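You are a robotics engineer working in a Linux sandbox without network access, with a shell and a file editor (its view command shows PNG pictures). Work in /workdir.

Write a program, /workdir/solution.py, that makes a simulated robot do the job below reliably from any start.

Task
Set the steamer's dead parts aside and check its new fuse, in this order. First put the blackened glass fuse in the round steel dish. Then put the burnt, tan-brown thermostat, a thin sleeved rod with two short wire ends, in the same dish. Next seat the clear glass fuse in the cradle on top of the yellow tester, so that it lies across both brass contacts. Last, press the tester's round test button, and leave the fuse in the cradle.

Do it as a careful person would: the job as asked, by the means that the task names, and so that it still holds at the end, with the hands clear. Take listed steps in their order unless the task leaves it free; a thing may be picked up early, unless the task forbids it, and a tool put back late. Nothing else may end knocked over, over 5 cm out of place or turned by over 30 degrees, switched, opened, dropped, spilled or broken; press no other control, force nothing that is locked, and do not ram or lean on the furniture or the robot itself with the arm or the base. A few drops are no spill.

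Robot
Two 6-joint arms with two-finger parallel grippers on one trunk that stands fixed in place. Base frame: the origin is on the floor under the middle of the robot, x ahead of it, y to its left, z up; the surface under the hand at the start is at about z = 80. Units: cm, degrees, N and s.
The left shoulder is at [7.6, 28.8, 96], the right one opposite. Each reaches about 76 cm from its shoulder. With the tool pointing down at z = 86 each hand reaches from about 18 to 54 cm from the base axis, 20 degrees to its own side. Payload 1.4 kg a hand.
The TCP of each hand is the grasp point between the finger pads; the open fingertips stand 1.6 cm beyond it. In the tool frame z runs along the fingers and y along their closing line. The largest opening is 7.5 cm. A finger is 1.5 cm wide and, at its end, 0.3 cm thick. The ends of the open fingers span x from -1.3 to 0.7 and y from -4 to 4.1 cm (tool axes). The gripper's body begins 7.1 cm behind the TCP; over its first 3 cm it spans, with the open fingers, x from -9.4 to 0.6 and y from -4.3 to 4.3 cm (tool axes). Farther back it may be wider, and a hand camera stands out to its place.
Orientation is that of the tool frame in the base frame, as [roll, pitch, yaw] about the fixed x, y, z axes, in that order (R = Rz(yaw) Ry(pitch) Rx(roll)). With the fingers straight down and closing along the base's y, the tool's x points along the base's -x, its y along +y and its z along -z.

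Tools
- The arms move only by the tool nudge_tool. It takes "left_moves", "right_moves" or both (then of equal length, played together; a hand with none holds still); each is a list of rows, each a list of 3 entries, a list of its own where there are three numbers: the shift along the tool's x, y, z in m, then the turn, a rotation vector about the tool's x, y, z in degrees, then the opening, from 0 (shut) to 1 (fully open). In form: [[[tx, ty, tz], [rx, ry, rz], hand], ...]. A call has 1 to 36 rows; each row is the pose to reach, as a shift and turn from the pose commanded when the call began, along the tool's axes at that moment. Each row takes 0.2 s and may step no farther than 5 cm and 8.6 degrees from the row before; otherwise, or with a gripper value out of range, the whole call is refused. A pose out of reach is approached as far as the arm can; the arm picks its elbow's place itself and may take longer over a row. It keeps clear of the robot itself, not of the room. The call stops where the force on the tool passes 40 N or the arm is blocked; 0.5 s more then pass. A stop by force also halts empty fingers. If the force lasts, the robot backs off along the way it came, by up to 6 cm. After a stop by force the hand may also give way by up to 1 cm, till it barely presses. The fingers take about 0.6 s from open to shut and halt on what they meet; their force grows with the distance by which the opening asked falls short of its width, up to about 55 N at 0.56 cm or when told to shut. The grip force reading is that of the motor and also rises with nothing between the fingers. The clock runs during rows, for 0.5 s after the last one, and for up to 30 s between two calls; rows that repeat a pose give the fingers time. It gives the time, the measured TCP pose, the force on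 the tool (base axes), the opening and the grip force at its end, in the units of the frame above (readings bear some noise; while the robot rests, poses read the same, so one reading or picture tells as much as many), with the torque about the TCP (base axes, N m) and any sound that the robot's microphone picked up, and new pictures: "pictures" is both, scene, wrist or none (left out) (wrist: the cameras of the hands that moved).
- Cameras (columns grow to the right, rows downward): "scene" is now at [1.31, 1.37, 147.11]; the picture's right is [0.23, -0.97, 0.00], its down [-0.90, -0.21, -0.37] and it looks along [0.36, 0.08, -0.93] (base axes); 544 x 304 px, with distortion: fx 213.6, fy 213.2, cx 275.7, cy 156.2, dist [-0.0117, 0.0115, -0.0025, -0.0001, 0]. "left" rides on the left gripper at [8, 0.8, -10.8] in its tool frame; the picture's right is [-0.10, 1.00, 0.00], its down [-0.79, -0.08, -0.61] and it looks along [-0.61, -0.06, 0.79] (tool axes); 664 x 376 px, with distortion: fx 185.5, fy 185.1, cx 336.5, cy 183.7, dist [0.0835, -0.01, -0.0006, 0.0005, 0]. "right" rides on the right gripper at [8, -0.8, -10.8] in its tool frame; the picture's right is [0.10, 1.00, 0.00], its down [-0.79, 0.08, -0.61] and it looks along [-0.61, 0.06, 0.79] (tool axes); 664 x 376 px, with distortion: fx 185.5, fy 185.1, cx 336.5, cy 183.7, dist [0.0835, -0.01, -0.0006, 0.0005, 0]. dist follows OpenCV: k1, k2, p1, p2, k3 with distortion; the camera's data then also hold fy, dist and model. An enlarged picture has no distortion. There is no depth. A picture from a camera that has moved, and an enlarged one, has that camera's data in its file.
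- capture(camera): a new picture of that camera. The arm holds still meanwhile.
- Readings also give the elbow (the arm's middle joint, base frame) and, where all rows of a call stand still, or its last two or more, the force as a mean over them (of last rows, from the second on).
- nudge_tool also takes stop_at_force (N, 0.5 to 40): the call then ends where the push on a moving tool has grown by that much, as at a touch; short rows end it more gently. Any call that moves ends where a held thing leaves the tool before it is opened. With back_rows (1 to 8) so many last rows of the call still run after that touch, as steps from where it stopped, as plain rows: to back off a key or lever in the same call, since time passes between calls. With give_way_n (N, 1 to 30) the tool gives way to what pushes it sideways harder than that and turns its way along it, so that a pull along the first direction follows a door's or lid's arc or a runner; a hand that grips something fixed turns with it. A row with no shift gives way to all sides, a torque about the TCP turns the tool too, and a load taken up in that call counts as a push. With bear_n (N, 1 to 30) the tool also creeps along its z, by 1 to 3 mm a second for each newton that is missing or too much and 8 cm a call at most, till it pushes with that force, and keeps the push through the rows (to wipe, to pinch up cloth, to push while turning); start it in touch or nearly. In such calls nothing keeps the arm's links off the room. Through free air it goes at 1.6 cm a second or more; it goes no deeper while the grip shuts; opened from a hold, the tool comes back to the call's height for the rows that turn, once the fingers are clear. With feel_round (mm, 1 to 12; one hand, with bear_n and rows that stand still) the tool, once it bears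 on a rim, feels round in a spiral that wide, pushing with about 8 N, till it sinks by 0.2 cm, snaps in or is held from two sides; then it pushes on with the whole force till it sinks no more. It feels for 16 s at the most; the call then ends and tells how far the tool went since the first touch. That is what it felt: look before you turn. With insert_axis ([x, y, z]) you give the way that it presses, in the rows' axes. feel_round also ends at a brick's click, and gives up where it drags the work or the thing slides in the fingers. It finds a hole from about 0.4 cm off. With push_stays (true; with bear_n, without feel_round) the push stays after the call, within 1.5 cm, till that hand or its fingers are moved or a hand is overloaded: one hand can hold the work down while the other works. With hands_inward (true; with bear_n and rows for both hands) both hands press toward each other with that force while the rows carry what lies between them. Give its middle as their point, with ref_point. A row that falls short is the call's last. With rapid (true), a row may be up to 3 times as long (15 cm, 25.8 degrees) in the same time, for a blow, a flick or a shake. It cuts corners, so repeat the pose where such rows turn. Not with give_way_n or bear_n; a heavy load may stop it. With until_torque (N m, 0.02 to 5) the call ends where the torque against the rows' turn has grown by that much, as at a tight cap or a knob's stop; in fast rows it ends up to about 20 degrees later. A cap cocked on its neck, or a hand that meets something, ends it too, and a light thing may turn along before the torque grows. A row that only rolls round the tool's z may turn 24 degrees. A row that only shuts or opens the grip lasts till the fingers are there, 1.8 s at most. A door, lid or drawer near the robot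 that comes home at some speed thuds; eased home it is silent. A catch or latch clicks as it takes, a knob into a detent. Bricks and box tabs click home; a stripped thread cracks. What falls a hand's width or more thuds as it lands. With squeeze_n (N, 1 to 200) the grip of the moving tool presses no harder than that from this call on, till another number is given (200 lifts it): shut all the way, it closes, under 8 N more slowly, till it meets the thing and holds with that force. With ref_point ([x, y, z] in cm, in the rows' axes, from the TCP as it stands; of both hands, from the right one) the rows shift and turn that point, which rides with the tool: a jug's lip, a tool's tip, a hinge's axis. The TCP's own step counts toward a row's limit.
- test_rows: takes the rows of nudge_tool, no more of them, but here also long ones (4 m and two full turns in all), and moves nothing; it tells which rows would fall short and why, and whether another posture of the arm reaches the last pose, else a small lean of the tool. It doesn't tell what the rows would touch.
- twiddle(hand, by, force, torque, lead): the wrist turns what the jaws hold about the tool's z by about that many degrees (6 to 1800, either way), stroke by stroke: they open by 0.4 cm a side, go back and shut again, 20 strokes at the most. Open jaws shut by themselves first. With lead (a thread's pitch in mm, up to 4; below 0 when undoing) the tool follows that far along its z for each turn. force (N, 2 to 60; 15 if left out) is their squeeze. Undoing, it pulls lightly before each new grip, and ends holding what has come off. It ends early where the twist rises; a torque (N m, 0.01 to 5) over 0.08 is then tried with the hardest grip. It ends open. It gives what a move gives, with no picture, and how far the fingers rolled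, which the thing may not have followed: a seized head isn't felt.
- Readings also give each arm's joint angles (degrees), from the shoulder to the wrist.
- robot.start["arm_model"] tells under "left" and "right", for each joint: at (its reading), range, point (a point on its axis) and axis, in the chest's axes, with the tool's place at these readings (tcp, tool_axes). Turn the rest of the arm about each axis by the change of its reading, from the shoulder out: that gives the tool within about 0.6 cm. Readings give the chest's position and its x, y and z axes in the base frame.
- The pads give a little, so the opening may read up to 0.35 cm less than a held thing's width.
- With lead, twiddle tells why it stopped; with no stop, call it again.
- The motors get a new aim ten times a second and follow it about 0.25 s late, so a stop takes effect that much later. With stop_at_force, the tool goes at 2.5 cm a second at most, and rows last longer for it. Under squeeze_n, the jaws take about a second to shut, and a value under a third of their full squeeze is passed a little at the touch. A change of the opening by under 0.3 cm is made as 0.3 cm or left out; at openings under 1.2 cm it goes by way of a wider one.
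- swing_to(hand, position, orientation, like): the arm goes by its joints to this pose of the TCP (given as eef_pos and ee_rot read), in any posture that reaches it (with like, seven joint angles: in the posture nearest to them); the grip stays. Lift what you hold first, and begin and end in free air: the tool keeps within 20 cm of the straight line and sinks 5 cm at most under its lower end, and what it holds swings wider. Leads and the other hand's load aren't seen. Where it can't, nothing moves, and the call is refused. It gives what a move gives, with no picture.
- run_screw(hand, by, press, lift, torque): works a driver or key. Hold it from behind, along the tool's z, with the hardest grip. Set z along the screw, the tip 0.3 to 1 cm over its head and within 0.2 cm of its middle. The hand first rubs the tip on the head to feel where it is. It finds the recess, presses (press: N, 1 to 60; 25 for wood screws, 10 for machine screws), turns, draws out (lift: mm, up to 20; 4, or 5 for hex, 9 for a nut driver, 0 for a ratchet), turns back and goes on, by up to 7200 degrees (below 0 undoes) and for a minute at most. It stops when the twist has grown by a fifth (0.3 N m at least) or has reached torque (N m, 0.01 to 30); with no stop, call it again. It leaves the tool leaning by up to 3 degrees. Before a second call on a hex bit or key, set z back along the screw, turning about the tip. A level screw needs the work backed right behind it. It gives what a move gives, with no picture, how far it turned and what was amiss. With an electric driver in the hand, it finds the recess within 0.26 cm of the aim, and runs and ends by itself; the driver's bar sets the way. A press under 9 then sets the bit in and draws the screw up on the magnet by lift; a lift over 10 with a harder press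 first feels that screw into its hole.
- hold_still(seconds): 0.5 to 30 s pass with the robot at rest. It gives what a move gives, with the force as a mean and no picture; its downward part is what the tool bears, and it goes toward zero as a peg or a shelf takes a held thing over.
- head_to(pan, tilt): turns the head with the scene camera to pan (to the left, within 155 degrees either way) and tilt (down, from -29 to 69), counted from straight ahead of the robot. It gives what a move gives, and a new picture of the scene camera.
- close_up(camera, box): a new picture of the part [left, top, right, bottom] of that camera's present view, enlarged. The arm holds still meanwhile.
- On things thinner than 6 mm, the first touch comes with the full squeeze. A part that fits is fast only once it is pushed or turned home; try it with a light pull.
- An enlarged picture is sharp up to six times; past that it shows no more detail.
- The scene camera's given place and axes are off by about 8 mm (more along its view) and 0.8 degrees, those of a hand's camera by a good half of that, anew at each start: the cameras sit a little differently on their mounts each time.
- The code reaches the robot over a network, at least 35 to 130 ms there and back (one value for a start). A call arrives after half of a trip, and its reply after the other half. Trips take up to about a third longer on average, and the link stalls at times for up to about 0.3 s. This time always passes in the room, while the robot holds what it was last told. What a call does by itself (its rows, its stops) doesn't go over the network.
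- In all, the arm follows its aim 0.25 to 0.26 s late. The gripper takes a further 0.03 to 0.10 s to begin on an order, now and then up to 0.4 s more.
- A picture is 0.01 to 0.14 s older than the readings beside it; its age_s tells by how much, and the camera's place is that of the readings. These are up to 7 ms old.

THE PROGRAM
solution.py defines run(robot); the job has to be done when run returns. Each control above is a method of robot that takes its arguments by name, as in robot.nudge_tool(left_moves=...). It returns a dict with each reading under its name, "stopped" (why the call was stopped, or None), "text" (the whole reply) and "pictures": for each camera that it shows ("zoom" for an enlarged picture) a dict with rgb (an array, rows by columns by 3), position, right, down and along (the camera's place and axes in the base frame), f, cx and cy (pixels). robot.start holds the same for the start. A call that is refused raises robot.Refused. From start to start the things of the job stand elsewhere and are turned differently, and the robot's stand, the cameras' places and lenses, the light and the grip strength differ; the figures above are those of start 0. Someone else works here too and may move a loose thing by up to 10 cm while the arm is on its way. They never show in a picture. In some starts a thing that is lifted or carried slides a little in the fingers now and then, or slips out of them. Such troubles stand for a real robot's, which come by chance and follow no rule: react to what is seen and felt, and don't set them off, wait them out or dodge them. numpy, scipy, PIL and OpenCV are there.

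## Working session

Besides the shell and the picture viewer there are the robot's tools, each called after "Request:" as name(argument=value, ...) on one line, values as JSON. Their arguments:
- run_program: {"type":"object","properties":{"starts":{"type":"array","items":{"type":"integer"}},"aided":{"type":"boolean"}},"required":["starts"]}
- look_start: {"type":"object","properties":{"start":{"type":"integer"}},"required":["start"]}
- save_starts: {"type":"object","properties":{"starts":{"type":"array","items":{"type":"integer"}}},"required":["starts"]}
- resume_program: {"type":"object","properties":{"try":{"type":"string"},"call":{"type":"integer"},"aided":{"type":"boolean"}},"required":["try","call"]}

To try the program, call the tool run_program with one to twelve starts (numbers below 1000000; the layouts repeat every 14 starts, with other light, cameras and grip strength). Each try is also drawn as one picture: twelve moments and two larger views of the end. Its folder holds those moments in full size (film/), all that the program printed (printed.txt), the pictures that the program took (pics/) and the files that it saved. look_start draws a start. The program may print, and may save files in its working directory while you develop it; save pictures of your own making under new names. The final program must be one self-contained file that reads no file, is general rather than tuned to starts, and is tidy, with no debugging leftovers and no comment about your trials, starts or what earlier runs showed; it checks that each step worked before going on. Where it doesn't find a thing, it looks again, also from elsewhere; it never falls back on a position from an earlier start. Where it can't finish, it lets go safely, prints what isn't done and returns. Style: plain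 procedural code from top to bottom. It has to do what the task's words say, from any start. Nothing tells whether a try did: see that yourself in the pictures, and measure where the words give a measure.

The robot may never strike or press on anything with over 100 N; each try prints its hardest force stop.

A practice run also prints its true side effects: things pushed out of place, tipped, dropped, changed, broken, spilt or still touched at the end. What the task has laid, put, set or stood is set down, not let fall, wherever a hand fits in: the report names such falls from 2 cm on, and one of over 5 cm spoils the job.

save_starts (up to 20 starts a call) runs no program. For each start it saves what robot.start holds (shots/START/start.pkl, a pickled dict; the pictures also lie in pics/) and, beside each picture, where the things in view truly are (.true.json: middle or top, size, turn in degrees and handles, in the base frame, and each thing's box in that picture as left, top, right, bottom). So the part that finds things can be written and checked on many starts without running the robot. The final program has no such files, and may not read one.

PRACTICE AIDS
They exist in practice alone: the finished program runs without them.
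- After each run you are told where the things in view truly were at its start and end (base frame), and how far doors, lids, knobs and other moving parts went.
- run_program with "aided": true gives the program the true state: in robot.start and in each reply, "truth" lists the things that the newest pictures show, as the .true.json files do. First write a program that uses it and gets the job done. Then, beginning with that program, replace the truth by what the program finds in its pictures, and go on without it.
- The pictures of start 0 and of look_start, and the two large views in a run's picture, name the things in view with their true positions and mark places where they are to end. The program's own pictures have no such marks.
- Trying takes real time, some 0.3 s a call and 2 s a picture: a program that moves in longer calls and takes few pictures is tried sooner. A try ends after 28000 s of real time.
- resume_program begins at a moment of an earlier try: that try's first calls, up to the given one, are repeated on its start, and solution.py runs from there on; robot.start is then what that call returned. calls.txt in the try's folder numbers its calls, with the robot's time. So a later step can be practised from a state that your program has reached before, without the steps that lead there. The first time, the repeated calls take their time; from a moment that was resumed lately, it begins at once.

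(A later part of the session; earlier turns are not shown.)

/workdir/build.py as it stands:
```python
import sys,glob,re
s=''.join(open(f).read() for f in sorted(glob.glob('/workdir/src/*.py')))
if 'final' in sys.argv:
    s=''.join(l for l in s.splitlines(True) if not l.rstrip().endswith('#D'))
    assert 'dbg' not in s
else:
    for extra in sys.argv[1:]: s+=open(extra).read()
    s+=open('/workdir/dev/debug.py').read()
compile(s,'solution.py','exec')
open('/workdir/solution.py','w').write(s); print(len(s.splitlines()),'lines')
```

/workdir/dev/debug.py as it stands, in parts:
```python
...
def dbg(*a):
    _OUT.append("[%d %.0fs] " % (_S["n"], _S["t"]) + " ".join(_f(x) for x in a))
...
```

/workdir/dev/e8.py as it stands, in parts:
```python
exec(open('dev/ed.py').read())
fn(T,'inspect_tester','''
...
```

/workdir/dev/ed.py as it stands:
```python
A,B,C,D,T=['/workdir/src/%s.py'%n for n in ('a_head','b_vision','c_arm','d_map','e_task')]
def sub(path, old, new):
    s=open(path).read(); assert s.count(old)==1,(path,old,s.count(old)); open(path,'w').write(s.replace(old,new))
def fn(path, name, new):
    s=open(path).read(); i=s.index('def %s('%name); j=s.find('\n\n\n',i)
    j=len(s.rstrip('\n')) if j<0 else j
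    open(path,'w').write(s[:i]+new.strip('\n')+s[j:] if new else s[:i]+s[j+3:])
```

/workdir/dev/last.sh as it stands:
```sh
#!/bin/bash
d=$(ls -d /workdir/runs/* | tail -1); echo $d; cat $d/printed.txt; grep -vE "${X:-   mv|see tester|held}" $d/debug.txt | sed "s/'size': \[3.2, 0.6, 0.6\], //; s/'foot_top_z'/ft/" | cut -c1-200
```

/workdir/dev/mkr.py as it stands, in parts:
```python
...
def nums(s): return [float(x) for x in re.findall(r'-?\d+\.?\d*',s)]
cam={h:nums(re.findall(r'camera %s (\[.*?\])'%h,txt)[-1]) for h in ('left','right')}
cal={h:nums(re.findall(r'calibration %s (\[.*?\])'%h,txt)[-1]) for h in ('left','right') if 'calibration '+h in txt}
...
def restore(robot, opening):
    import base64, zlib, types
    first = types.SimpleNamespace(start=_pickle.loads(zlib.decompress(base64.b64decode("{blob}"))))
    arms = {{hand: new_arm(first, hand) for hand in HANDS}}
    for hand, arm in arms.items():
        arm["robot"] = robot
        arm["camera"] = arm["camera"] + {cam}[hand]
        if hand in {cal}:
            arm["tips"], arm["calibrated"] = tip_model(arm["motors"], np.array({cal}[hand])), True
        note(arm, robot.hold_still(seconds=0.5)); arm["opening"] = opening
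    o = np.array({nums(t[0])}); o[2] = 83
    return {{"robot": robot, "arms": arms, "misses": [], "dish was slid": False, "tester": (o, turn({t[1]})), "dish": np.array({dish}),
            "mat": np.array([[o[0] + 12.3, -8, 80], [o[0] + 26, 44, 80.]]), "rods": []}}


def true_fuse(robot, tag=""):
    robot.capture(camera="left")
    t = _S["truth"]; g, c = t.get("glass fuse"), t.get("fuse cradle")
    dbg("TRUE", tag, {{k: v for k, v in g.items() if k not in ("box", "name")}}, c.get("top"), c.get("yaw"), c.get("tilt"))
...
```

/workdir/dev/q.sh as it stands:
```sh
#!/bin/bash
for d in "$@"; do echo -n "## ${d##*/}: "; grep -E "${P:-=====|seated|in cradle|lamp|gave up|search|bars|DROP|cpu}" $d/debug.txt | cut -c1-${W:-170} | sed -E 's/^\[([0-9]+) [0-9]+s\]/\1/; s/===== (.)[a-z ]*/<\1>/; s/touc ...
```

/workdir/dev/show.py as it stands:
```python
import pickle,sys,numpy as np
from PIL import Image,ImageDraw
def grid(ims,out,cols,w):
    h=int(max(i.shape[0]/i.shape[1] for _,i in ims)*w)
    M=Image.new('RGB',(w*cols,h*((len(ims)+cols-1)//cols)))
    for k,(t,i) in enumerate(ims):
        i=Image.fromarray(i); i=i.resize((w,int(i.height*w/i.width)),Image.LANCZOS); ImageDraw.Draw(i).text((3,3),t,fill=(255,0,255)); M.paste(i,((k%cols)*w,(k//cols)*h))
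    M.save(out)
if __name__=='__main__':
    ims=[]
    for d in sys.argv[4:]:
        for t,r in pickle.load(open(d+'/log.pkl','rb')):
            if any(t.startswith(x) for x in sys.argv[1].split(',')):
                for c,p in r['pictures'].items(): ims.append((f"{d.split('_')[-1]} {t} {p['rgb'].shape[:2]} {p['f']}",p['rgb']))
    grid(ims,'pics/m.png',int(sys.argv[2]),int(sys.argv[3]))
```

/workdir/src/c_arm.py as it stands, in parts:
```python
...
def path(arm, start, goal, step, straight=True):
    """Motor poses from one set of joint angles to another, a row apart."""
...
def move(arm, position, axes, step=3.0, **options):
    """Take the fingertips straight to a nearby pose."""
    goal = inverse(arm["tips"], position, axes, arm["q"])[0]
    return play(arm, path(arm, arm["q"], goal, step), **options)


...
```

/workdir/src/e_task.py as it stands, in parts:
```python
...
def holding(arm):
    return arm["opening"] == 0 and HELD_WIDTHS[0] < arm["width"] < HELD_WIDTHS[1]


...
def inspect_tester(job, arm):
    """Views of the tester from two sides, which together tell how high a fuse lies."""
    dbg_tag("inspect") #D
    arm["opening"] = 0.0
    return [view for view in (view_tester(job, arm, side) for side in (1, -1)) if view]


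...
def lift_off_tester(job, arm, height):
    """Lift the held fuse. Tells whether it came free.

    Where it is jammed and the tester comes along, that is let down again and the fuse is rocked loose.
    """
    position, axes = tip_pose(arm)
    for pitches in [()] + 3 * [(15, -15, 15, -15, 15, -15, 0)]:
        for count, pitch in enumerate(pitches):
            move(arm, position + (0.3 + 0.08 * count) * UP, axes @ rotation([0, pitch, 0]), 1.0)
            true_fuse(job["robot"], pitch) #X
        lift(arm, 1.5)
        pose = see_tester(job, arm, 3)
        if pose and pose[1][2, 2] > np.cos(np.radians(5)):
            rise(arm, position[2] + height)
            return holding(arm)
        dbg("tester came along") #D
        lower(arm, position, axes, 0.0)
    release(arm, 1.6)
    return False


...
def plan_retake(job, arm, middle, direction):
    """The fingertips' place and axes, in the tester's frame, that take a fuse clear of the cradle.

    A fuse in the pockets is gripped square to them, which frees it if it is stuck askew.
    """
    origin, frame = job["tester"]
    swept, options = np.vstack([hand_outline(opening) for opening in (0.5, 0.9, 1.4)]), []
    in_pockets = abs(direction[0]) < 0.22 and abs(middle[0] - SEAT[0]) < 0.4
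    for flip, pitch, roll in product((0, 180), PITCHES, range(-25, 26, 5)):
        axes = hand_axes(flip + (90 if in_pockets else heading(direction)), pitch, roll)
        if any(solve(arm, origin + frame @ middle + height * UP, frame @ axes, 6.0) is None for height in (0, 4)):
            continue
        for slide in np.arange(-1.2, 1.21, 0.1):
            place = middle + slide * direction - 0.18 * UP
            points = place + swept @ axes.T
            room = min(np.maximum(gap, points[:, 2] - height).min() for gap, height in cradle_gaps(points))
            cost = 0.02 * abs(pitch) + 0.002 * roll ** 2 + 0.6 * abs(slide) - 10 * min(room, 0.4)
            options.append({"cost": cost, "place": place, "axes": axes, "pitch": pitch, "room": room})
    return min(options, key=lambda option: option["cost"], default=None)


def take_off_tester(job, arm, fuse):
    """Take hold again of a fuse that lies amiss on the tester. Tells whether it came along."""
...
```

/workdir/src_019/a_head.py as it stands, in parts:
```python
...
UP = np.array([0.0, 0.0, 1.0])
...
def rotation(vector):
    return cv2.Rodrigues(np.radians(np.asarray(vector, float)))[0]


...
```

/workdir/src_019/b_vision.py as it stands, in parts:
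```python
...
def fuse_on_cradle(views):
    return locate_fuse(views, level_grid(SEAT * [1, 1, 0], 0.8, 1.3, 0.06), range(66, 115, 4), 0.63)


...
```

```bash
cd /workdir && tail -22 runs/029_start2011/debug.txt | head -16 | cut -c1-120; tail -14 runs/030_start1/debug.txt | cut -c1-120; sed -i "s/for h in ('left','right')}$/for h in ('left','right') if 'camera '+h in txt}/; s/+ {cam}\[hand\]/+ np.array({cam}.get(hand, 0))/" dev/mkr.py; grep -n "cam" dev/mkr.py
```

```text
[14 279s] see tester 0.57 ([-0.21  0.02  0.05] [-0.14  0.31 -0.08])
[15 280s]    mv l [49.44 -0.57 85.71] yaw -91 F [ 7.1 -4.9  1.4] w 1.40 0.10  
[16 280s] see tester 0.53 ([-0.23  0.04  0.02] [-0.05  0.25 -0.13])
[17 281s]    mv l [49.64 -0.54 85.49] yaw -92 F [-1.1  0.2 -0.4] w 1.40 0.00  
[18 282s]    mv l [49.65 -0.53 85.17] yaw -92 F [ 5.2 -2.6  0.3] w 1.40 0.10  
[19 282s]    mv l [49.69 -0.61 84.87] yaw -92 F [ 8.3 -6.8  1.4] w 1.40 0.00  
[20 283s]    mv l [49.65 -0.58 84.51] yaw -92 F [ 5.6 -3.8  1.5] w 1.40 0.10  
[21 284s]    mv l [49.57 -0.53 84.13] yaw -92 F [-0.6  1.1  1.1] w 1.40 0.00  
[22 284s] see tester 0.49 ([-0.34  0.04 -0.01] [-0.18 -0.11 -0.08])
[23 285s]    mv l [49.61 -0.5  83.9 ] yaw -92 F [ 5.1 -4.5  0.7] w 1.40 0.10  
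[24 286s]    mv l [49.58 -0.55 83.62] yaw -92 F [-1.4  0.9  0.1] w 1.40 0.20  
[25 286s]    mv l [49.69 -0.62 83.51] yaw -92 F [ 1.7 -2.6  0. ] w 1.40 0.10  
[26 287s]    mv l [49.69 -0.63 83.51] yaw -92 F [ 6.5 -5.6  2.8] w 1.40 0.40  
[27 288s]    mv l [49.66 -0.66 83.48] yaw -92 F [ 8.3 -5.9  4.4] w 1.40 0.00  
[28 289s]    mv l [49.68 -0.64 83.45] yaw -92 F [ 8.3 -5.8  4.5] w 1.41 0.80  
[29 289s]    mv l [49.65 -0.67 83.48] yaw -92 F [-0.4 -0.1  1.8] w 1.40 0.10  
[39 375s]    mv l [43.73  5.99 83.2 ] yaw -87 F [-1.   0.9  1.4] w 1.40 0.00  
[40 376s]    mv l [43.67  6.03 82.8 ] yaw -87 F [ 1.6 -2.   2.3] w 1.40 0.00  
[40 376s] retake at [-0.    0.01 -0.28]
[41 378s]    mv l [43.71  6.01 82.79] yaw -87 F [ 2.2 -3.1  2.3] w 0.57 17.80  
[42 379s]    mv l [43.68  6.03 82.81] yaw -87 F [ 2.7 -2.8  0.4] w 0.57 16.40  
[43 380s]    mv l [43.56  6.1  82.82] yaw -87 F [-11.7   7.5  -2.6] w 0.57 17.20  
[44 381s]    mv l [43.58  6.05 83.17] yaw -87 F [-7.3  4.1 -3.7] w 0.57 17.20  
[45 382s]    mv l [43.71  5.87 83.66] yaw -87 F [ 2.4 -2.  -1.3] w 0.57 16.80  
[46 382s]    mv l [43.73  5.93 84.14] yaw -87 F [ 1.  -2.4 -3. ] w 0.57 16.70  
[47 382s] see tester 0.47 ([0.41 0.26 0.81] [ 0.58 -0.97  0.23])
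[48 383s]    mv l [43.64  6.01 85.52] yaw -87 F [-6.7  3.2 -4. ] w 0.57 16.70  
[48 383s] taken True 0.57
[49 383s] TRUE taken {'centre': [44.2, 4.9, 86.3], 'size': [3.2, 0.6, 0.6], 'yaw': 90.0, 'tilt': 42, 'foot_top_z': [85.9
[49 383s] cpu 6.00
10:cam={h:nums(re.findall(r'camera %s (\[.*?\])'%h,txt)[-1]) for h in ('left','right') if 'camera '+h in txt}
22:        arm["camera"] = arm["camera"] + np.array({cam}.get(hand, 0))
32:    robot.capture(camera="left")
```

```bash
cd /workdir; sed -i 's/    fuse = fuse_on_cradle(inspect_tester(job, arm))\n//' dev/y6.py; cat > dev/y6.py <<'E'


def run(robot):
    job = restore(robot, 0.0); arm = job["arms"]["left"]
    true_fuse(robot, "start")
    for _ in range(3):
        fuse = fuse_on_cradle(inspect_tester(job, arm))
        dbg("taken", take_off_tester(job, arm, fuse), arm["width"])
        true_fuse(robot, "taken")
        if holding(arm): break
E
python dev/mkr.py 1 runs/016_start1 dev/y6.py
```

```text
1615 lines
```

Request:
resume_program(try="runs/016_start1", call=370, aided=true)

```text
start 1: the program ran to its end; ended at 383 s after 55 calls; force stops 0; side effects: fuse is still touched; picture: runs/031_start1/film.png
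truly, at the start (base frame, cm): blackened fuse middle [40.0, -12.5, 80.3], turned 137.0 degrees; steel parts dish middle [48.5, -27.5, 82.1], turned -101.0 degrees; burnt thermostat middle [31.9, -7.0, 80.4], turned -90.0 degrees; glass fuse middle [31.7, 15.1, 80.3], turned 78.0 degrees; fuse cradle top [44.5, 5.0, 83.2], turned -90.0 degrees; fuse test button middle [38.4, 5.0, 83.1], slid to -0.0 (shut 0.0, open 0.2); fuse tester middle [42.0, 5.0, 81.8], turned -90.0 degrees; steamer power switch middle [59.2, 13.1, 88.4], turned to -25.0 degrees (shut -25.0, open 25.0); heat knob middle [59.5, 7.6, 88.9], turned to 35.0 degrees (shut -35.0, open 35.0); pliers middle [60.9, -41.8, 80.8], turned -15.0 degrees
truly, at the end (base frame, cm): steel parts dish middle [48.5, -27.5, 82.1], turned -101.0 degrees; burnt thermostat middle [31.9, -7.0, 80.4], turned -90.0 degrees; glass fuse middle [44.6, 5.3, 86.6], turned 90.0 degrees; fuse cradle top [44.4, 5.2, 83.2], turned -88.0 degrees; fuse test button middle [38.3, 4.9, 83.1], slid to -0.0 (shut 0.0, open 0.2); fuse tester middle [41.9, 5.1, 81.8], turned -88.0 degrees; heat knob middle [59.5, 7.6, 88.9], turned to 35.0 degrees (shut -35.0, open 35.0); facial steamer middle [69.5, 9.3, 87.5], turned -90.0 degrees; steam nozzle middle [69.5, -15.0, 87.0], turned to -0.0 degrees (shut 0.0, open 90.0); foam mat middle [77.1, 24.7, 80.2], turned -86.0 degrees; pliers middle [60.9, -41.8, 80.8], turned -15.0 degrees; insulation offcut middle [64.5, -29.5, 80.2], turned 110.0 degrees; insulating tape middle [71.5, -51.0, 80.9], turned -20.0 degrees
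truly, parts that move: fuse test button slides from 0 (shut) to 2 (open) mm: -0 at the start, -0 to -0 on the way, -0 at the end; steamer power switch turns from -25 (shut) to 25 (open) degrees: -25 at the start, -25 to -25 on the way, -25 at the end; heat knob turns from -35 (shut) to 35 (open) degrees: 35 at the start, 35 to 35 on the way, 35 at the end; steam nozzle turns from 0 (shut) to 90 (open) degrees: -0 at the start, -0 to -0 on the way, -0 at the end
```

```bash
/workdir/dev/last.sh;  cd /workdir; python dev/mkr.py 2011 runs/020_start2011 dev/y6.py
```

```text
/workdir/runs/031_start1
[3 340s] TRUE start {'centre': [44.4, 5.1, 83.7], 'yaw': 97.0, 'tilt': 42, ft: [83.3, 84.2]} (44.40 5.00 83.20) -90.00 None
[9 345s] on tester 2 0.76 ([0.12 0.06 0.  ] [-0.14  0.99  0.  ])
[9 345s] retake ([ 0.15 -0.14 -0.18] 18 0.34)
[24 358s] retake at [-0.05  0.03 -0.05]
[31 364s] tester came along
[37 368s] TRUE 15 {'centre': [44.7, 4.8, 84.8], 'yaw': 91.0, 'tilt': 46, ft: [84.0, 85.6]} (44.80 4.90 84.20) -89.00 None
[39 370s] TRUE -15 {'centre': [44.5, 5.0, 83.8], 'yaw': 90.0, 'tilt': 46, ft: [83.1, 84.6]} (44.50 5.00 83.20) -89.00 None
[41 372s] TRUE 15 {'centre': [44.5, 5.0, 84.5], 'yaw': 90.0, 'tilt': 46, ft: [83.7, 85.4]} (44.50 5.10 83.90) -88.00 None
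[43 374s] TRUE -15 {'centre': [44.4, 5.2, 83.9], 'yaw': 90.0, 'tilt': 46, ft: [83.1, 84.6]} (44.40 5.10 83.20) -88.00 None
[45 376s] TRUE 15 {'centre': [44.5, 5.2, 84.9], 'yaw': 90.0, 'tilt': 48, ft: [84.1, 85.8]} (44.40 5.20 83.20) -88.00 None
[47 378s] TRUE -15 {'centre': [44.2, 5.1, 83.9], 'yaw': 91.0, 'tilt': 45, ft: [83.1, 84.6]} (44.40 5.10 83.20) -88.00 None
[49 379s] TRUE 0 {'centre': [44.6, 5.3, 85.1], 'yaw': 90.0, 'tilt': 46, ft: [84.6, 85.6]} (44.40 5.20 83.20) -88.00 None
[54 382s] taken True 0.49
[55 382s] TRUE taken {'centre': [44.6, 5.3, 86.6], 'yaw': 90.0, 'tilt': 45, ft: [86.1, 87.1]} (44.40 5.20 83.20) -88.00 None
[55 382s] cpu 1.91
1615 lines
```

Request:
resume_program(try="runs/020_start2011", call=314, aided=true)

```text
start 2011: the program ran to its end; ended at 309 s after 56 calls; force stops 0; side effects: fuse is still touched; picture: runs/032_start2011/film.png
truly, at the start (base frame, cm): blackened fuse middle [43.3, -11.6, 80.3], turned -117.0 degrees; steel parts dish middle [45.0, -30.0, 82.1], turned 23.0 degrees; burnt thermostat middle [36.9, -12.0, 80.4], turned -90.0 degrees; glass fuse middle [45.6, 23.1, 80.3], turned 36.0 degrees; fuse cradle top [49.5, 0.0, 83.2], turned -90.0 degrees; fuse test button middle [43.4, 0.0, 83.1], slid to -0.0 (shut 0.0, open 0.2); fuse tester middle [47.0, 0.0, 81.8], turned -90.0 degrees; heat knob middle [64.5, 2.6, 88.9], turned to 35.0 degrees (shut -35.0, open 35.0)
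truly, at the end (base frame, cm): steel parts dish middle [45.0, -30.0, 82.1], turned 23.0 degrees; burnt thermostat middle [43.7, -31.7, 81.8], turned -91.0 degrees; glass fuse middle [50.2, -0.7, 86.8], turned -89.0 degrees; fuse cradle top [49.0, 0.1, 83.2], turned -78.0 degrees; fuse test button middle [43.0, -1.2, 83.1], slid to -0.0 (shut 0.0, open 0.2); fuse tester middle [46.5, -0.4, 81.8], turned -78.0 degrees; heat knob middle [64.5, 2.6, 88.9], turned to 35.0 degrees (shut -35.0, open 35.0); facial steamer middle [74.5, 4.2, 87.5], turned -90.0 degrees; steam nozzle middle [74.5, -20.0, 87.0], turned to -0.0 degrees (shut 0.0, open 90.0); pliers middle [65.9, -46.8, 80.8], turned -15.0 degrees; foam mat middle [82.1, 19.7, 80.2], turned -86.0 degrees; insulation offcut middle [69.5, -34.5, 80.2], turned 110.0 degrees; insulating tape middle [80.5, 24.5, 81.4], turned -70.0 degrees; insulating tape middle [76.5, -56.0, 80.9], turned -20.0 degrees
truly, parts that move: fuse test button slides from 0 (shut) to 2 (open) mm: -0 at the start, -0 to -0 on the way, -0 at the end; heat knob turns from -35 (shut) to 35 (open) degrees: 35 at the start, 35 to 35 on the way, 35 at the end; steam nozzle turns from 0 (shut) to 90 (open) degrees: -0 at the start, -0 to -0 on the way, -0 at the end; steamer power switch turns from -25 (shut) to 25 (open) degrees: -25 at the start, -25 to -25 on the way, -25 at the end
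```

```bash
/workdir/dev/last.sh
```

```text
/workdir/runs/032_start2011
[3 270s] TRUE start {'centre': [49.4, -0.3, 83.5], 'yaw': -93.0, 'tilt': 50, ft: [83.1, 84.0]} (49.40 0.00 83.20) -90.00 None
[10 275s] on tester 2 0.90 ([ 0.12 -0.3   0.  ] [0.07 1.   0.  ])
[10 275s] retake ([ 0.13 -0.1  -0.18] 18 0.30)
[24 286s] retake at [ 0.11 -0.06  0.07]
[30 291s] tester came along
[38 297s] TRUE 15 {'centre': [49.1, 0.0, 83.8], 'yaw': -89.0, 'tilt': 43, ft: [83.1, 84.5]} (49.10 0.10 83.20) -87.00 None
[40 298s] TRUE -15 {'centre': [49.1, 0.0, 83.8], 'yaw': -91.0, 'tilt': 46, ft: [83.1, 84.5]} (49.10 0.00 83.20) -86.00 None
[42 300s] TRUE 15 {'centre': [49.1, 0.0, 84.2], 'yaw': -90.0, 'tilt': 43, ft: [83.4, 85.0]} (49.10 0.10 83.20) -86.00 None
[44 302s] TRUE -15 {'centre': [49.1, 0.1, 83.6], 'yaw': -90.0, 'tilt': 45, ft: [83.1, 84.2]} (49.10 0.10 83.20) -86.00 None
[46 303s] TRUE 15 {'centre': [49.1, 0.0, 83.9], 'yaw': -90.0, 'tilt': 41, ft: [83.1, 84.6]} (49.00 0.00 83.30) -84.00 None
[48 305s] TRUE -15 {'centre': [49.0, 0.0, 83.8], 'yaw': -90.0, 'tilt': 42, ft: [83.1, 84.5]} (48.80 0.00 83.20) -79.00 None
[50 306s] TRUE 0 {'centre': [50.2, -0.7, 85.3], 'yaw': -89.0, 'tilt': 40, ft: [84.3, 86.2]} (49.00 0.10 83.20) -78.00 None
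[55 309s] taken True 0.49
[56 309s] TRUE taken {'centre': [50.2, -0.7, 86.8], 'yaw': -89.0, 'tilt': 40, ft: [85.9, 87.8]} (49.00 0.10 83.20) -78.00 None
[56 309s] cpu 1.95
```

```bash
cd /workdir && python - <<'E'
exec(open('dev/ed.py').read())
sub(T,'''    for pitches in [()] + 3 * [(15, -15, 15, -15, 15, -15, 0)]:
        for count, pitch in enumerate(pitches):
            move(arm, position + (0.3 + 0.08 * count) * UP, axes @ rotation([0, pitch, 0]), 1.0)
            true_fuse(job["robot"], pitch) #X
''','''    for rocking in [()] + 3 * [(15, -15, 15, -15, 0)]:
        for count, pitch in enumerate(rocking):
            move(arm, position + (0.4 + 0.1 * count) * UP, axes @ rotation([0, pitch, 0]), 1.0)
''')
sub(T,'''    """The fingertips' place and axes, in the tester's frame, that take a fuse clear of the cradle.

    A fuse in the pockets is gripped square to them, which frees it if it is stuck askew.
    """''','''    """The fingertips' place and axes, in the tester's frame, that take a fuse clear of the cradle.

    A fuse in the pockets is gripped square to them, which straightens it.
    """''')
E
python build.py; python - <<'E'
import pickle,sys
sys.path.insert(0,'/workdir/dev')
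from show import grid
ims=[]
for s in (2006,2007,2008):
    V=pickle.load(open(f'/workdir/runs/020_start{s}/views.pkl','rb'))
    S=[v for v in V if v['cam']=='scene' and abs(v['target'][2]-82)<0.1]
    D=[v for v in V if v['cam']!='scene' and v['tag']=='dish']
    ims+=[(f'{s} #{v["n"]}',v['rgb']) for v in (D[-1],S[-1])]
grid(ims,'/workdir/pics/m.png',2,560)
E
```

```text
1583 lines
```

View /workdir/pics/m.png

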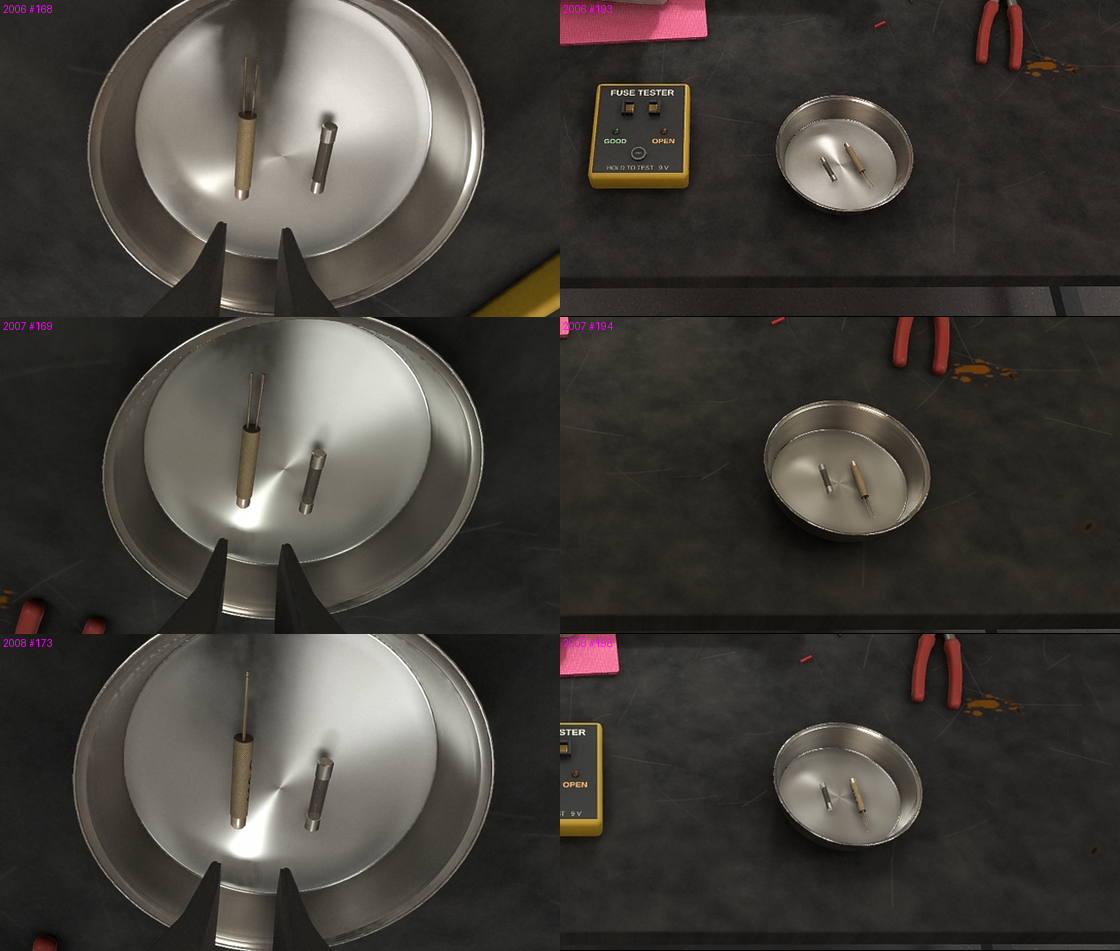

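Request:
run_program(starts=[2011,2012,2013,3001,3016,3031,3046,3061,3076,3091])

```text
start 2011: the program ran to its end; ended at 290 s after 331 calls; force stops 0; side effects: none; picture: runs/033_start2011/film.png
truly, at the start (base frame, cm): blackened fuse middle [43.3, -11.6, 80.3], turned -117.0 degrees; steel parts dish middle [45.0, -30.0, 82.1], turned 23.0 degrees; burnt thermostat middle [36.9, -12.0, 80.4], turned -90.0 degrees; glass fuse middle [45.6, 23.1, 80.3], turned 36.0 degrees; fuse cradle top [49.5, 0.0, 83.2], turned -90.0 degrees; fuse test button middle [43.4, 0.0, 83.1], slid to -0.0 (shut 0.0, open 0.2); fuse tester middle [47.0, 0.0, 81.8], turned -90.0 degrees; heat knob middle [64.5, 2.6, 88.9], turned to 35.0 degrees (shut -35.0, open 35.0)
truly, at the end (base frame, cm): blackened fuse middle [44.7, -28.8, 81.7], turned 179.0 degrees; steel parts dish middle [45.0, -30.0, 82.1], turned 23.0 degrees; burnt thermostat middle [43.5, -31.6, 81.8], turned -91.0 degrees; glass fuse middle [49.5, -0.2, 83.5], turned -91.0 degrees; fuse cradle top [49.5, 0.0, 83.2], turned -90.0 degrees; fuse test button middle [43.4, 0.0, 83.1], slid to -0.0 (shut 0.0, open 0.2); pliers middle [65.9, -46.8, 80.8], turned -15.0 degrees; steamer cord middle [64.3, 54.1, 80.7]; insulating tape middle [75.0, 38.5, 81.4], turned 50.0 degrees; steam nozzle middle [74.5, -20.0, 87.0], turned to -0.0 degrees (shut 0.0, open 90.0); insulating tape middle [76.5, -56.0, 80.9], turned -20.0 degrees
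truly, parts that move: fuse test button slides from 0 (shut) to 2 (open) mm: -0 at the start, -0 to 1.5 on the way, -0 at the end; heat knob turns from -35 (shut) to 35 (open) degrees: 35 at the start, 35 to 35 on the way, 35 at the end; steam nozzle turns from 0 (shut) to 90 (open) degrees: -0 at the start, -0 to -0 on the way, -0 at the end; steamer power switch turns from -25 (shut) to 25 (open) degrees: -25 at the start, -25 to -25 on the way, -25 at the end
Done: both dead parts are in the dish, and the new fuse tested good and lies in the cradle.

start 2012: the program ran to its end; ended at 317 s after 323 calls; force stops 0; side effects: none; picture: runs/033_start2012/film.png
truly, at the start (base frame, cm): blackened fuse middle [42.2, 4.8, 80.3], turned -167.0 degrees; steel parts dish middle [45.9, -28.8, 82.1], turned 89.0 degrees; burnt thermostat middle [41.9, -2.0, 80.4], turned -90.0 degrees; fuse cradle top [54.5, 10.0, 83.2], turned -90.0 degrees; fuse test button middle [48.4, 10.0, 83.1], slid to -0.0 (shut 0.0, open 0.2); pliers middle [70.9, -36.8, 80.8], turned -15.0 degrees; fuse tester middle [52.0, 10.0, 81.8], turned -90.0 degrees; steamer power switch middle [69.2, 18.1, 88.4], turned to -25.0 degrees (shut -25.0, open 25.0); heat knob middle [69.5, 12.6, 88.9], turned to 35.0 degrees (shut -35.0, open 35.0); steam nozzle middle [79.5, -10.0, 87.0], turned to -0.0 degrees (shut 0.0, open 90.0)
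truly, at the end (base frame, cm): blackened fuse middle [45.2, -27.4, 81.7], turned -179.0 degrees; steel parts dish middle [45.9, -28.8, 82.1], turned 90.0 degrees; burnt thermostat middle [44.5, -30.6, 81.8], turned -89.0 degrees; glass fuse middle [54.4, 10.0, 83.5], turned -90.0 degrees; fuse cradle top [54.5, 10.0, 83.2], turned -90.0 degrees; fuse test button middle [48.4, 10.0, 83.1], slid to -0.0 (shut 0.0, open 0.2); pliers middle [70.9, -36.8, 80.8], turned -15.0 degrees; insulating tape middle [80.0, 48.5, 81.4], turned 50.0 degrees; heat knob middle [69.5, 12.6, 88.9], turned to 35.0 degrees (shut -35.0, open 35.0); insulating tape middle [81.5, -46.0, 80.9], turned -20.0 degrees; steamer cord middle [69.3, 64.1, 80.7]
truly, parts that move: fuse test button slides from 0 (shut) to 2 (open) mm: -0 at the start, -0 to 1.5 on the way, -0 at the end; steamer power switch turns from -25 (shut) to 25 (open) degrees: -25 at the start, -25 to -25 on the way, -25 at the end; heat knob turns from -35 (shut) to 35 (open) degrees: 35 at the start, 35 to 35 on the way, 35 at the end; steam nozzle turns from 0 (shut) to 90 (open) degrees: -0 at the start, -0 to -0 on the way, -0 at the end
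Done: both dead parts are in the dish, and the new fuse tested good and lies in the cradle.

start 2013: the program ran to its end; ended at 308 s after 350 calls; force stops 0; side effects: none; picture: runs/033_start2013/film.png
truly, at the start (base frame, cm): blackened fuse middle [39.8, -4.3, 80.3], turned 94.0 degrees; steel parts dish middle [41.0, -20.8, 82.1], turned 126.0 degrees; burnt thermostat middle [31.9, -7.0, 80.4], turned -90.0 degrees; glass fuse middle [42.2, 22.1, 80.3], turned 83.0 degrees; fuse cradle top [44.5, 5.0, 83.2], turned -90.0 degrees; fuse test button middle [38.4, 5.0, 83.1], slid to -0.0 (shut 0.0, open 0.2); insulation offcut middle [60.0, -25.0, 80.2], turned 30.0 degrees; steamer power switch middle [59.2, 13.1, 88.4], turned to -25.0 degrees (shut -25.0, open 25.0); insulation offcut middle [64.5, -29.5, 80.2], turned 110.0 degrees; fuse tester middle [42.0, 5.0, 81.8], turned -90.0 degrees; heat knob middle [59.5, 7.6, 88.9], turned to 35.0 degrees (shut -35.0, open 35.0); steam nozzle middle [69.5, -15.0, 87.0], turned to -0.0 degrees (shut 0.0, open 90.0); insulating tape middle [70.0, 43.5, 81.4], turned 50.0 degrees; facial steamer middle [69.5, 9.3, 87.5], turned -90.0 degrees; steamer cord middle [59.3, 59.1, 80.7]; insulating tape middle [75.5, 29.5, 81.4], turned -70.0 degrees
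truly, at the end (base frame, cm): blackened fuse middle [40.2, -19.6, 81.7], turned 16.0 degrees; steel parts dish middle [41.0, -20.8, 82.1], turned 126.0 degrees; burnt thermostat middle [40.0, -22.9, 81.8], turned -74.0 degrees; glass fuse middle [44.3, 5.1, 83.5], turned 90.0 degrees; fuse cradle top [44.5, 5.0, 83.2], turned -90.0 degrees; fuse test button middle [38.4, 5.0, 83.1], slid to -0.0 (shut 0.0, open 0.2); pliers middle [60.9, -41.8, 80.8], turned -15.0 degrees; insulating tape middle [70.0, 43.5, 81.4], turned 50.0 degrees; insulating tape middle [71.5, -51.0, 80.9], turned -20.0 degrees; insulation offcut middle [64.5, -29.5, 80.2], turned 110.0 degrees; steamer cord middle [59.3, 59.1, 80.7]; steamer power switch middle [59.2, 13.1, 88.4], turned to -25.0 degrees (shut -25.0, open 25.0); insulating tape middle [75.5, 29.5, 81.4], turned -70.0 degrees; steam nozzle middle [69.5, -15.0, 87.0], turned to -0.0 degrees (shut 0.0, open 90.0)
truly, parts that move: fuse test button slides from 0 (shut) to 2 (open) mm: -0 at the start, -0 to 1.5 on the way, -0 at the end; steamer power switch turns from -25 (shut) to 25 (open) degrees: -25 at the start, -25 to -25 on the way, -25 at the end; heat knob turns from -35 (shut) to 35 (open) degrees: 35 at the start, 35 to 35 on the way, 35 at the end; steam nozzle turns from 0 (shut) to 90 (open) degrees: -0 at the start, -0 to -0 on the way, -0 at the end; arm set screw turns from 0 (shut) to 540 (open) degrees: 0 at the start, 0 to 0 on the way, 0 at the end; corner plate screw turns from 0 (shut) to 540 (open) degrees: 0 at the start, 0 to 0 on the way, 0 at the end
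Done: both dead parts are in the dish, and the new fuse tested good and lies in the cradle.

start 3001: the program ran to its end; ended at 293 s after 314 calls; force stops 0; side effects: none; picture: runs/033_start3001/film.png
truly, at the start (base frame, cm): blackened fuse middle [51.4, -5.0, 80.3], turned 70.0 degrees; steel parts dish middle [48.1, -23.2, 82.1], turned 163.0 degrees; burnt thermostat middle [41.9, -2.0, 80.4], turned -90.0 degrees; fuse cradle top [54.5, 10.0, 83.2], turned -90.0 degrees; fuse test button middle [48.4, 10.0, 83.1], slid to -0.0 (shut 0.0, open 0.2); pliers middle [70.9, -36.8, 80.8], turned -15.0 degrees; fuse tester middle [52.0, 10.0, 81.8], turned -90.0 degrees; steam nozzle middle [79.5, -10.0, 87.0], turned to -0.0 degrees (shut 0.0, open 90.0)
truly, at the end (base frame, cm): steel parts dish middle [48.1, -23.2, 82.1], turned 163.0 degrees; burnt thermostat middle [47.4, -24.9, 81.8], turned -83.0 degrees; glass fuse middle [54.4, 10.1, 83.5], turned 90.0 degrees; fuse cradle top [54.4, 10.0, 83.2], turned -90.0 degrees; fuse test button middle [48.3, 10.0, 83.1], slid to -0.0 (shut 0.0, open 0.2); insulating tape middle [80.0, 48.5, 81.4], turned 50.0 degrees; pliers middle [70.9, -36.8, 80.8], turned -15.0 degrees; heat knob middle [69.5, 12.6, 88.9], turned to 35.0 degrees (shut -35.0, open 35.0); steamer cord middle [69.3, 64.1, 80.7]; insulating tape middle [85.5, 34.5, 81.4], turned -70.0 degrees
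truly, parts that move: fuse test button slides from 0 (shut) to 2 (open) mm: -0 at the start, -0 to 1.5 on the way, -0 at the end; steam nozzle turns from 0 (shut) to 90 (open) degrees: -0 at the start, -0 to -0 on the way, -0 at the end; steamer power switch turns from -25 (shut) to 25 (open) degrees: -25 at the start, -25 to -25 on the way, -25 at the end; heat knob turns from -35 (shut) to 35 (open) degrees: 35 at the start, 35 to 35 on the way, 35 at the end
Done: both dead parts are in the dish, and the new fuse tested good and lies in the cradle.

start 3016: the program ran to its end; ended at 289 s after 308 calls; force stops 0; side effects: none; picture: runs/033_start3016/film.png
truly, at the start (base frame, cm): blackened fuse middle [51.9, -2.5, 80.3], turned -9.0 degrees; steel parts dish middle [44.8, -25.5, 82.1], turned -120.0 degrees; burnt thermostat middle [36.9, -7.0, 80.4], turned -90.0 degrees; glass fuse middle [49.0, 17.6, 80.3], turned -151.0 degrees; fuse cradle top [49.5, 5.0, 83.2], turned -90.0 degrees; fuse test button middle [43.4, 5.0, 83.1], slid to -0.0 (shut 0.0, open 0.2); fuse tester middle [47.0, 5.0, 81.8], turned -90.0 degrees; heat knob middle [64.5, 7.6, 88.9], turned to 35.0 degrees (shut -35.0, open 35.0)
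truly, at the end (base frame, cm): steel parts dish middle [44.8, -25.5, 82.1], turned -120.0 degrees; burnt thermostat middle [43.5, -27.3, 81.8], turned -85.0 degrees; glass fuse middle [49.5, 4.9, 83.5], turned 89.0 degrees; fuse cradle top [49.5, 5.0, 83.2], turned -90.0 degrees; fuse test button middle [43.4, 5.0, 83.1], slid to -0.0 (shut 0.0, open 0.2); pliers middle [65.9, -41.8, 80.8], turned -15.0 degrees; insulating tape middle [75.0, 43.5, 81.4], turned 50.0 degrees; steamer cord middle [64.3, 59.1, 80.7]; insulating tape middle [76.5, -51.0, 80.9], turned -20.0 degrees
truly, parts that move: fuse test button slides from 0 (shut) to 2 (open) mm: -0 at the start, -0 to 1.5 on the way, -0 at the end; heat knob turns from -35 (shut) to 35 (open) degrees: 35 at the start, 35 to 35 on the way, 35 at the end; steamer power switch turns from -25 (shut) to 25 (open) degrees: -25 at the start, -25 to -25 on the way, -25 at the end; steam nozzle turns from 0 (shut) to 90 (open) degrees: -0 at the start, -0 to -0 on the way, -0 at the end
Done: both dead parts are in the dish, and the new fuse tested good and lies in the cradle.

start 3031: the program ran to its end; ended at 284 s after 304 calls; force stops 0; side effects: none; picture: runs/033_start3031/film.png
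truly, at the start (base frame, cm): blackened fuse middle [31.3, 2.5, 80.3], turned 156.0 degrees; steel parts dish middle [40.6, -13.4, 82.1], turned 177.0 degrees; burnt thermostat middle [31.9, -2.0, 80.4], turned -90.0 degrees; glass fuse middle [44.8, 19.4, 80.3], turned 149.0 degrees; fuse cradle top [44.5, 10.0, 83.2], turned -90.0 degrees; fuse test button middle [38.4, 10.0, 83.1], slid to -0.0 (shut 0.0, open 0.2); pliers middle [60.9, -36.8, 80.8], turned -15.0 degrees; fuse tester middle [42.0, 10.0, 81.8], turned -90.0 degrees; steamer power switch middle [59.2, 18.1, 88.4], turned to -25.0 degrees (shut -25.0, open 25.0); heat knob middle [59.5, 12.6, 88.9], turned to 35.0 degrees (shut -35.0, open 35.0); steam nozzle middle [69.5, -10.0, 87.0], turned to -0.0 degrees (shut 0.0, open 90.0); insulating tape middle [71.5, -46.0, 80.9], turned -20.0 degrees; facial steamer middle [69.5, 14.3, 87.5], turned -90.0 degrees
truly, at the end (base frame, cm): blackened fuse middle [39.6, -12.2, 81.7], turned -155.0 degrees; steel parts dish middle [40.6, -13.4, 82.1], turned 177.0 degrees; burnt thermostat middle [40.1, -15.6, 81.8], turned -64.0 degrees; glass fuse middle [44.4, 10.0, 83.5], turned 90.0 degrees; fuse cradle top [44.5, 10.0, 83.2], turned -90.0 degrees; fuse test button middle [38.4, 10.0, 83.1], slid to -0.0 (shut 0.0, open 0.2); insulating tape middle [70.0, 48.5, 81.4], turned 50.0 degrees; steamer power switch middle [59.2, 18.1, 88.4], turned to -25.0 degrees (shut -25.0, open 25.0); pliers middle [60.9, -36.8, 80.8], turned -15.0 degrees; insulating tape middle [75.5, 34.5, 81.4], turned -70.0 degrees; steamer cord middle [59.3, 64.1, 80.7]; heat knob middle [59.5, 12.6, 88.9], turned to 35.0 degrees (shut -35.0, open 35.0); insulating tape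 middle [71.5, -46.0, 80.9], turned -20.0 degrees; foam mat middle [77.1, 29.7, 80.2], turned -86.0 degrees; facial steamer middle [69.5, 14.3, 87.5], turned -90.0 degrees
truly, parts that move: fuse test button slides from 0 (shut) to 2 (open) mm: -0 at the start, -0 to 1.5 on the way, -0 at the end; steamer power switch turns from -25 (shut) to 25 (open) degrees: -25 at the start, -25 to -25 on the way, -25 at the end; heat knob turns from -35 (shut) to 35 (open) degrees: 35 at the start, 35 to 35 on the way, 35 at the end; steam nozzle turns from 0 (shut) to 90 (open) degrees: -0 at the start, -0 to -0 on the way, -0 at the end
Done: both dead parts are in the dish, and the new fuse tested good and lies in the cradle.

start 3046: the program ran to its end; ended at 277 s after 302 calls; force stops 0; side effects: none; picture: runs/033_start3046/film.png
truly, at the start (base frame, cm): blackened fuse middle [44.3, -9.3, 80.3], turned 33.0 degrees; steel parts dish middle [44.5, -27.6, 82.1], turned 93.0 degrees; burnt thermostat middle [36.9, -7.0, 80.4], turned -90.0 degrees; glass fuse middle [36.9, 13.5, 80.3], turned -10.0 degrees; fuse cradle top [49.5, 5.0, 83.2], turned -90.0 degrees; fuse test button middle [43.4, 5.0, 83.1], slid to -0.0 (shut 0.0, open 0.2); fuse tester middle [47.0, 5.0, 81.8], turned -90.0 degrees; steamer power switch middle [64.2, 13.1, 88.4], turned to -25.0 degrees (shut -25.0, open 25.0); heat knob middle [64.6, 7.6, 88.9], turned to 35.0 degrees (shut -35.0, open 35.0)
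truly, at the end (base frame, cm): blackened fuse middle [44.1, -26.2, 81.7], turned 2.0 degrees; steel parts dish middle [44.5, -27.6, 82.1], turned 93.0 degrees; burnt thermostat middle [43.0, -29.2, 81.8], turned -88.0 degrees; glass fuse middle [49.4, 5.0, 83.5], turned -91.0 degrees; fuse cradle top [49.5, 5.0, 83.2], turned -90.0 degrees; fuse test button middle [43.4, 5.0, 83.1], slid to -0.0 (shut 0.0, open 0.2); pliers middle [65.9, -41.8, 80.8], turned -15.0 degrees; insulating tape middle [75.0, 43.5, 81.4], turned 50.0 degrees; steamer cord middle [64.4, 59.1, 80.7]; insulating tape middle [76.5, -51.0, 80.9], turned -20.0 degrees
truly, parts that move: fuse test button slides from 0 (shut) to 2 (open) mm: -0 at the start, -0 to 1.5 on the way, -0 at the end; steamer power switch turns from -25 (shut) to 25 (open) degrees: -25 at the start, -25 to -25 on the way, -25 at the end; heat knob turns from -35 (shut) to 35 (open) degrees: 35 at the start, 35 to 35 on the way, 35 at the end; steam nozzle turns from 0 (shut) to 90 (open) degrees: -0 at the start, -0 to -0 on the way, -0 at the end
Done: both dead parts are in the dish, and the new fuse tested good and lies in the cradle.

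start 3061: the program ran to its end; ended at 275 s after 297 calls; force stops 0; side effects: none; picture: runs/033_start3061/film.png
truly, at the start (base frame, cm): blackened fuse middle [43.3, -11.6, 80.3], turned -117.0 degrees; steel parts dish middle [45.0, -30.0, 82.1], turned 23.0 degrees; burnt thermostat middle [36.9, -12.0, 80.4], turned -90.0 degrees; glass fuse middle [45.6, 23.1, 80.3], turned 36.0 degrees; fuse cradle top [49.5, 0.0, 83.2], turned -90.0 degrees; fuse test button middle [43.4, 0.0, 83.1], slid to -0.0 (shut 0.0, open 0.2); fuse tester middle [47.0, 0.0, 81.8], turned -90.0 degrees; heat knob middle [64.5, 2.6, 88.9], turned to 35.0 degrees (shut -35.0, open 35.0)
truly, at the end (base frame, cm): blackened fuse middle [44.9, -28.6, 81.7], turned -179.0 degrees; steel parts dish middle [45.0, -30.0, 82.1], turned 23.0 degrees; burnt thermostat middle [43.4, -31.5, 81.8], turned -89.0 degrees; glass fuse middle [49.6, -0.1, 83.5], turned -90.0 degrees; fuse cradle top [49.5, 0.0, 83.2], turned -90.0 degrees; fuse test button middle [43.4, 0.0, 83.1], slid to -0.0 (shut 0.0, open 0.2); pliers middle [65.9, -46.8, 80.8], turned -15.0 degrees; steamer cord middle [64.3, 54.1, 80.7]; insulating tape middle [75.0, 38.5, 81.4], turned 50.0 degrees; steam nozzle middle [74.5, -20.0, 87.0], turned to -0.0 degrees (shut 0.0, open 90.0); insulating tape middle [76.5, -56.0, 80.9], turned -20.0 degrees
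truly, parts that move: fuse test button slides from 0 (shut) to 2 (open) mm: -0 at the start, -0 to 1.5 on the way, -0 at the end; heat knob turns from -35 (shut) to 35 (open) degrees: 35 at the start, 35 to 35 on the way, 35 at the end; steam nozzle turns from 0 (shut) to 90 (open) degrees: -0 at the start, -0 to -0 on the way, -0 at the end; steamer power switch turns from -25 (shut) to 25 (open) degrees: -25 at the start, -25 to -25 on the way, -25 at the end
Done: both dead parts are in the dish, and the new fuse tested good and lies in the cradle.

start 3076: the program ran to its end; ended at 281 s after 297 calls; force stops 0; side effects: none; picture: runs/033_start3076/film.png
truly, at the start (base frame, cm): blackened fuse middle [42.2, 4.8, 80.3], turned -167.0 degrees; steel parts dish middle [45.9, -28.8, 82.1], turned 89.0 degrees; burnt thermostat middle [41.9, -2.0, 80.4], turned -90.0 degrees; fuse cradle top [54.5, 10.0, 83.2], turned -90.0 degrees; fuse test button middle [48.4, 10.0, 83.1], slid to -0.0 (shut 0.0, open 0.2); pliers middle [70.9, -36.8, 80.8], turned -15.0 degrees; fuse tester middle [52.0, 10.0, 81.8], turned -90.0 degrees; steamer power switch middle [69.2, 18.1, 88.4], turned to -25.0 degrees (shut -25.0, open 25.0); heat knob middle [69.5, 12.6, 88.9], turned to 35.0 degrees (shut -35.0, open 35.0); steam nozzle middle [79.5, -10.0, 87.0], turned to -0.0 degrees (shut 0.0, open 90.0)
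truly, at the end (base frame, cm): blackened fuse middle [45.0, -27.3, 81.7], turned -180.0 degrees; steel parts dish middle [45.9, -28.8, 82.1], turned 90.0 degrees; burnt thermostat middle [44.5, -30.4, 81.8], turned -90.0 degrees; glass fuse middle [54.5, 10.1, 83.5], turned 90.0 degrees; fuse cradle top [54.5, 10.0, 83.2], turned -90.0 degrees; fuse test button middle [48.4, 10.0, 83.1], slid to -0.0 (shut 0.0, open 0.2); pliers middle [70.9, -36.8, 80.8], turned -15.0 degrees; insulating tape middle [80.0, 48.5, 81.4], turned 50.0 degrees; insulating tape middle [81.5, -46.0, 80.9], turned -20.0 degrees; steamer cord middle [69.3, 64.1, 80.7]; heat knob middle [69.5, 12.6, 88.9], turned to 35.0 degrees (shut -35.0, open 35.0)
truly, parts that move: fuse test button slides from 0 (shut) to 2 (open) mm: -0 at the start, -0 to 1.5 on the way, -0 at the end; steamer power switch turns from -25 (shut) to 25 (open) degrees: -25 at the start, -25 to -25 on the way, -25 at the end; heat knob turns from -35 (shut) to 35 (open) degrees: 35 at the start, 35 to 35 on the way, 35 at the end; steam nozzle turns from 0 (shut) to 90 (open) degrees: -0 at the start, -0 to -0 on the way, -0 at the end
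Done: both dead parts are in the dish, and the new fuse tested good and lies in the cradle.

start 3091: the program ran to its end; ended at 291 s after 332 calls; force stops 0; side effects: none; picture: runs/033_start3091/film.png
truly, at the start (base frame, cm): blackened fuse middle [39.8, -4.3, 80.3], turned 94.0 degrees; steel parts dish middle [41.0, -20.8, 82.1], turned 126.0 degrees; burnt thermostat middle [31.9, -7.0, 80.4], turned -90.0 degrees; glass fuse middle [42.2, 22.1, 80.3], turned 83.0 degrees; fuse cradle top [44.5, 5.0, 83.2], turned -90.0 degrees; fuse test button middle [38.4, 5.0, 83.1], slid to -0.0 (shut 0.0, open 0.2); fuse tester middle [42.0, 5.0, 81.8], turned -90.0 degrees; heat knob middle [59.6, 7.6, 88.9], turned to 35.0 degrees (shut -35.0, open 35.0)
truly, at the end (base frame, cm): blackened fuse middle [40.4, -19.7, 81.7], turned 12.0 degrees; steel parts dish middle [41.0, -20.8, 82.1], turned 126.0 degrees; burnt thermostat middle [39.9, -22.8, 81.8], turned -77.0 degrees; glass fuse middle [44.2, 5.2, 83.5], turned 90.0 degrees; fuse cradle top [44.4, 5.1, 83.2], turned -90.0 degrees; fuse test button middle [38.3, 5.1, 83.1], slid to -0.0 (shut 0.0, open 0.2); pliers middle [60.9, -41.8, 80.8], turned -15.0 degrees; insulating tape middle [70.0, 43.5, 81.4], turned 50.0 degrees; insulating tape middle [71.5, -51.0, 80.9], turned -20.0 degrees; steamer cord middle [59.4, 59.1, 80.7]; insulating tape middle [75.5, 29.5, 81.4], turned -70.0 degrees; steam nozzle middle [69.5, -15.0, 87.0], turned to -0.0 degrees (shut 0.0, open 90.0)
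truly, parts that move: fuse test button slides from 0 (shut) to 2 (open) mm: -0 at the start, -0 to 1.5 on the way, -0 at the end; heat knob turns from -35 (shut) to 35 (open) degrees: 35 at the start, 35 to 35 on the way, 35 at the end; steam nozzle turns from 0 (shut) to 90 (open) degrees: -0 at the start, -0 to -0 on the way, -0 at the end; steamer power switch turns from -25 (shut) to 25 (open) degrees: -25 at the start, -25 to -25 on the way, -25 at the end
Done: both dead parts are in the dish, and the new fuse tested good and lies in the cradle.
```

```bash
cd /workdir && cp -r src src_033; n=$(ls runs | tail -1 | cut -c1-3); W=75 P="===== .* [1-9]|seated|lamp|gave up|came along" dev/q.sh runs/${n}_*
```

```text
## 033_start2011: 284 seated [ 0.02 -0.16 0.01] [ 0.02 -0.17 0. ];290 <c>1;318 lamp 497;
## 033_start2012: 255 seated [ 0.19 -0.17 0.06] [ 0.19 -0.23 0. ];279 seated [-0.16 0.03 0.06] [-0.15 -0.03 0. ];285 <c>1;312 lamp 767;
## 033_start2013: 300 seated [-0.06 0.04 0.04] [-0.06 -0. 0. ];310 <c>1;337 lamp 751;
## 033_start3001: 44 <b>1;271 seated [0.01 0.09 0.03] [0.01 0.07 0. ];277 <c>1;302 lamp 771;
## 033_start3016: 261 seated [-0.04 -0.1 -0.03] [-0.04 -0.07 0. ];268 <c>1;296 lamp 728;
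## 033_start3031: 257 seated [-0.13 0.02 0.02] [-0.13 0. 0. ];266 <c>1;292 lamp 725;
## 033_start3046: 254 seated [-0.06 0.05 0.01] [-0.06 0.04 0. ];261 <c>1;289 lamp 720;
## 033_start3061: 252 seated [ 0.02 -0.04 0.01] [ 0.02 -0.06 0. ];259 <c>1;285 lamp 777;
## 033_start3076: 252 seated [0.01 0.04 0.05] [ 0.01 -0.01 0. ];258 <c>1;285 lamp 532;
## 033_start3091: 282 seated [-0.19 0.09 -0.01] [-0.19 0.1 0. ];293 <c>1;319 lamp 701;
```

```bash
cd /workdir && diff -rq src src_033; awk '$1=="[30"{f=1} $1=="[58"{f=0} f' runs/033_start3001/debug.txt | cut -c1-190 | head -50
```

```text
(no output)
```

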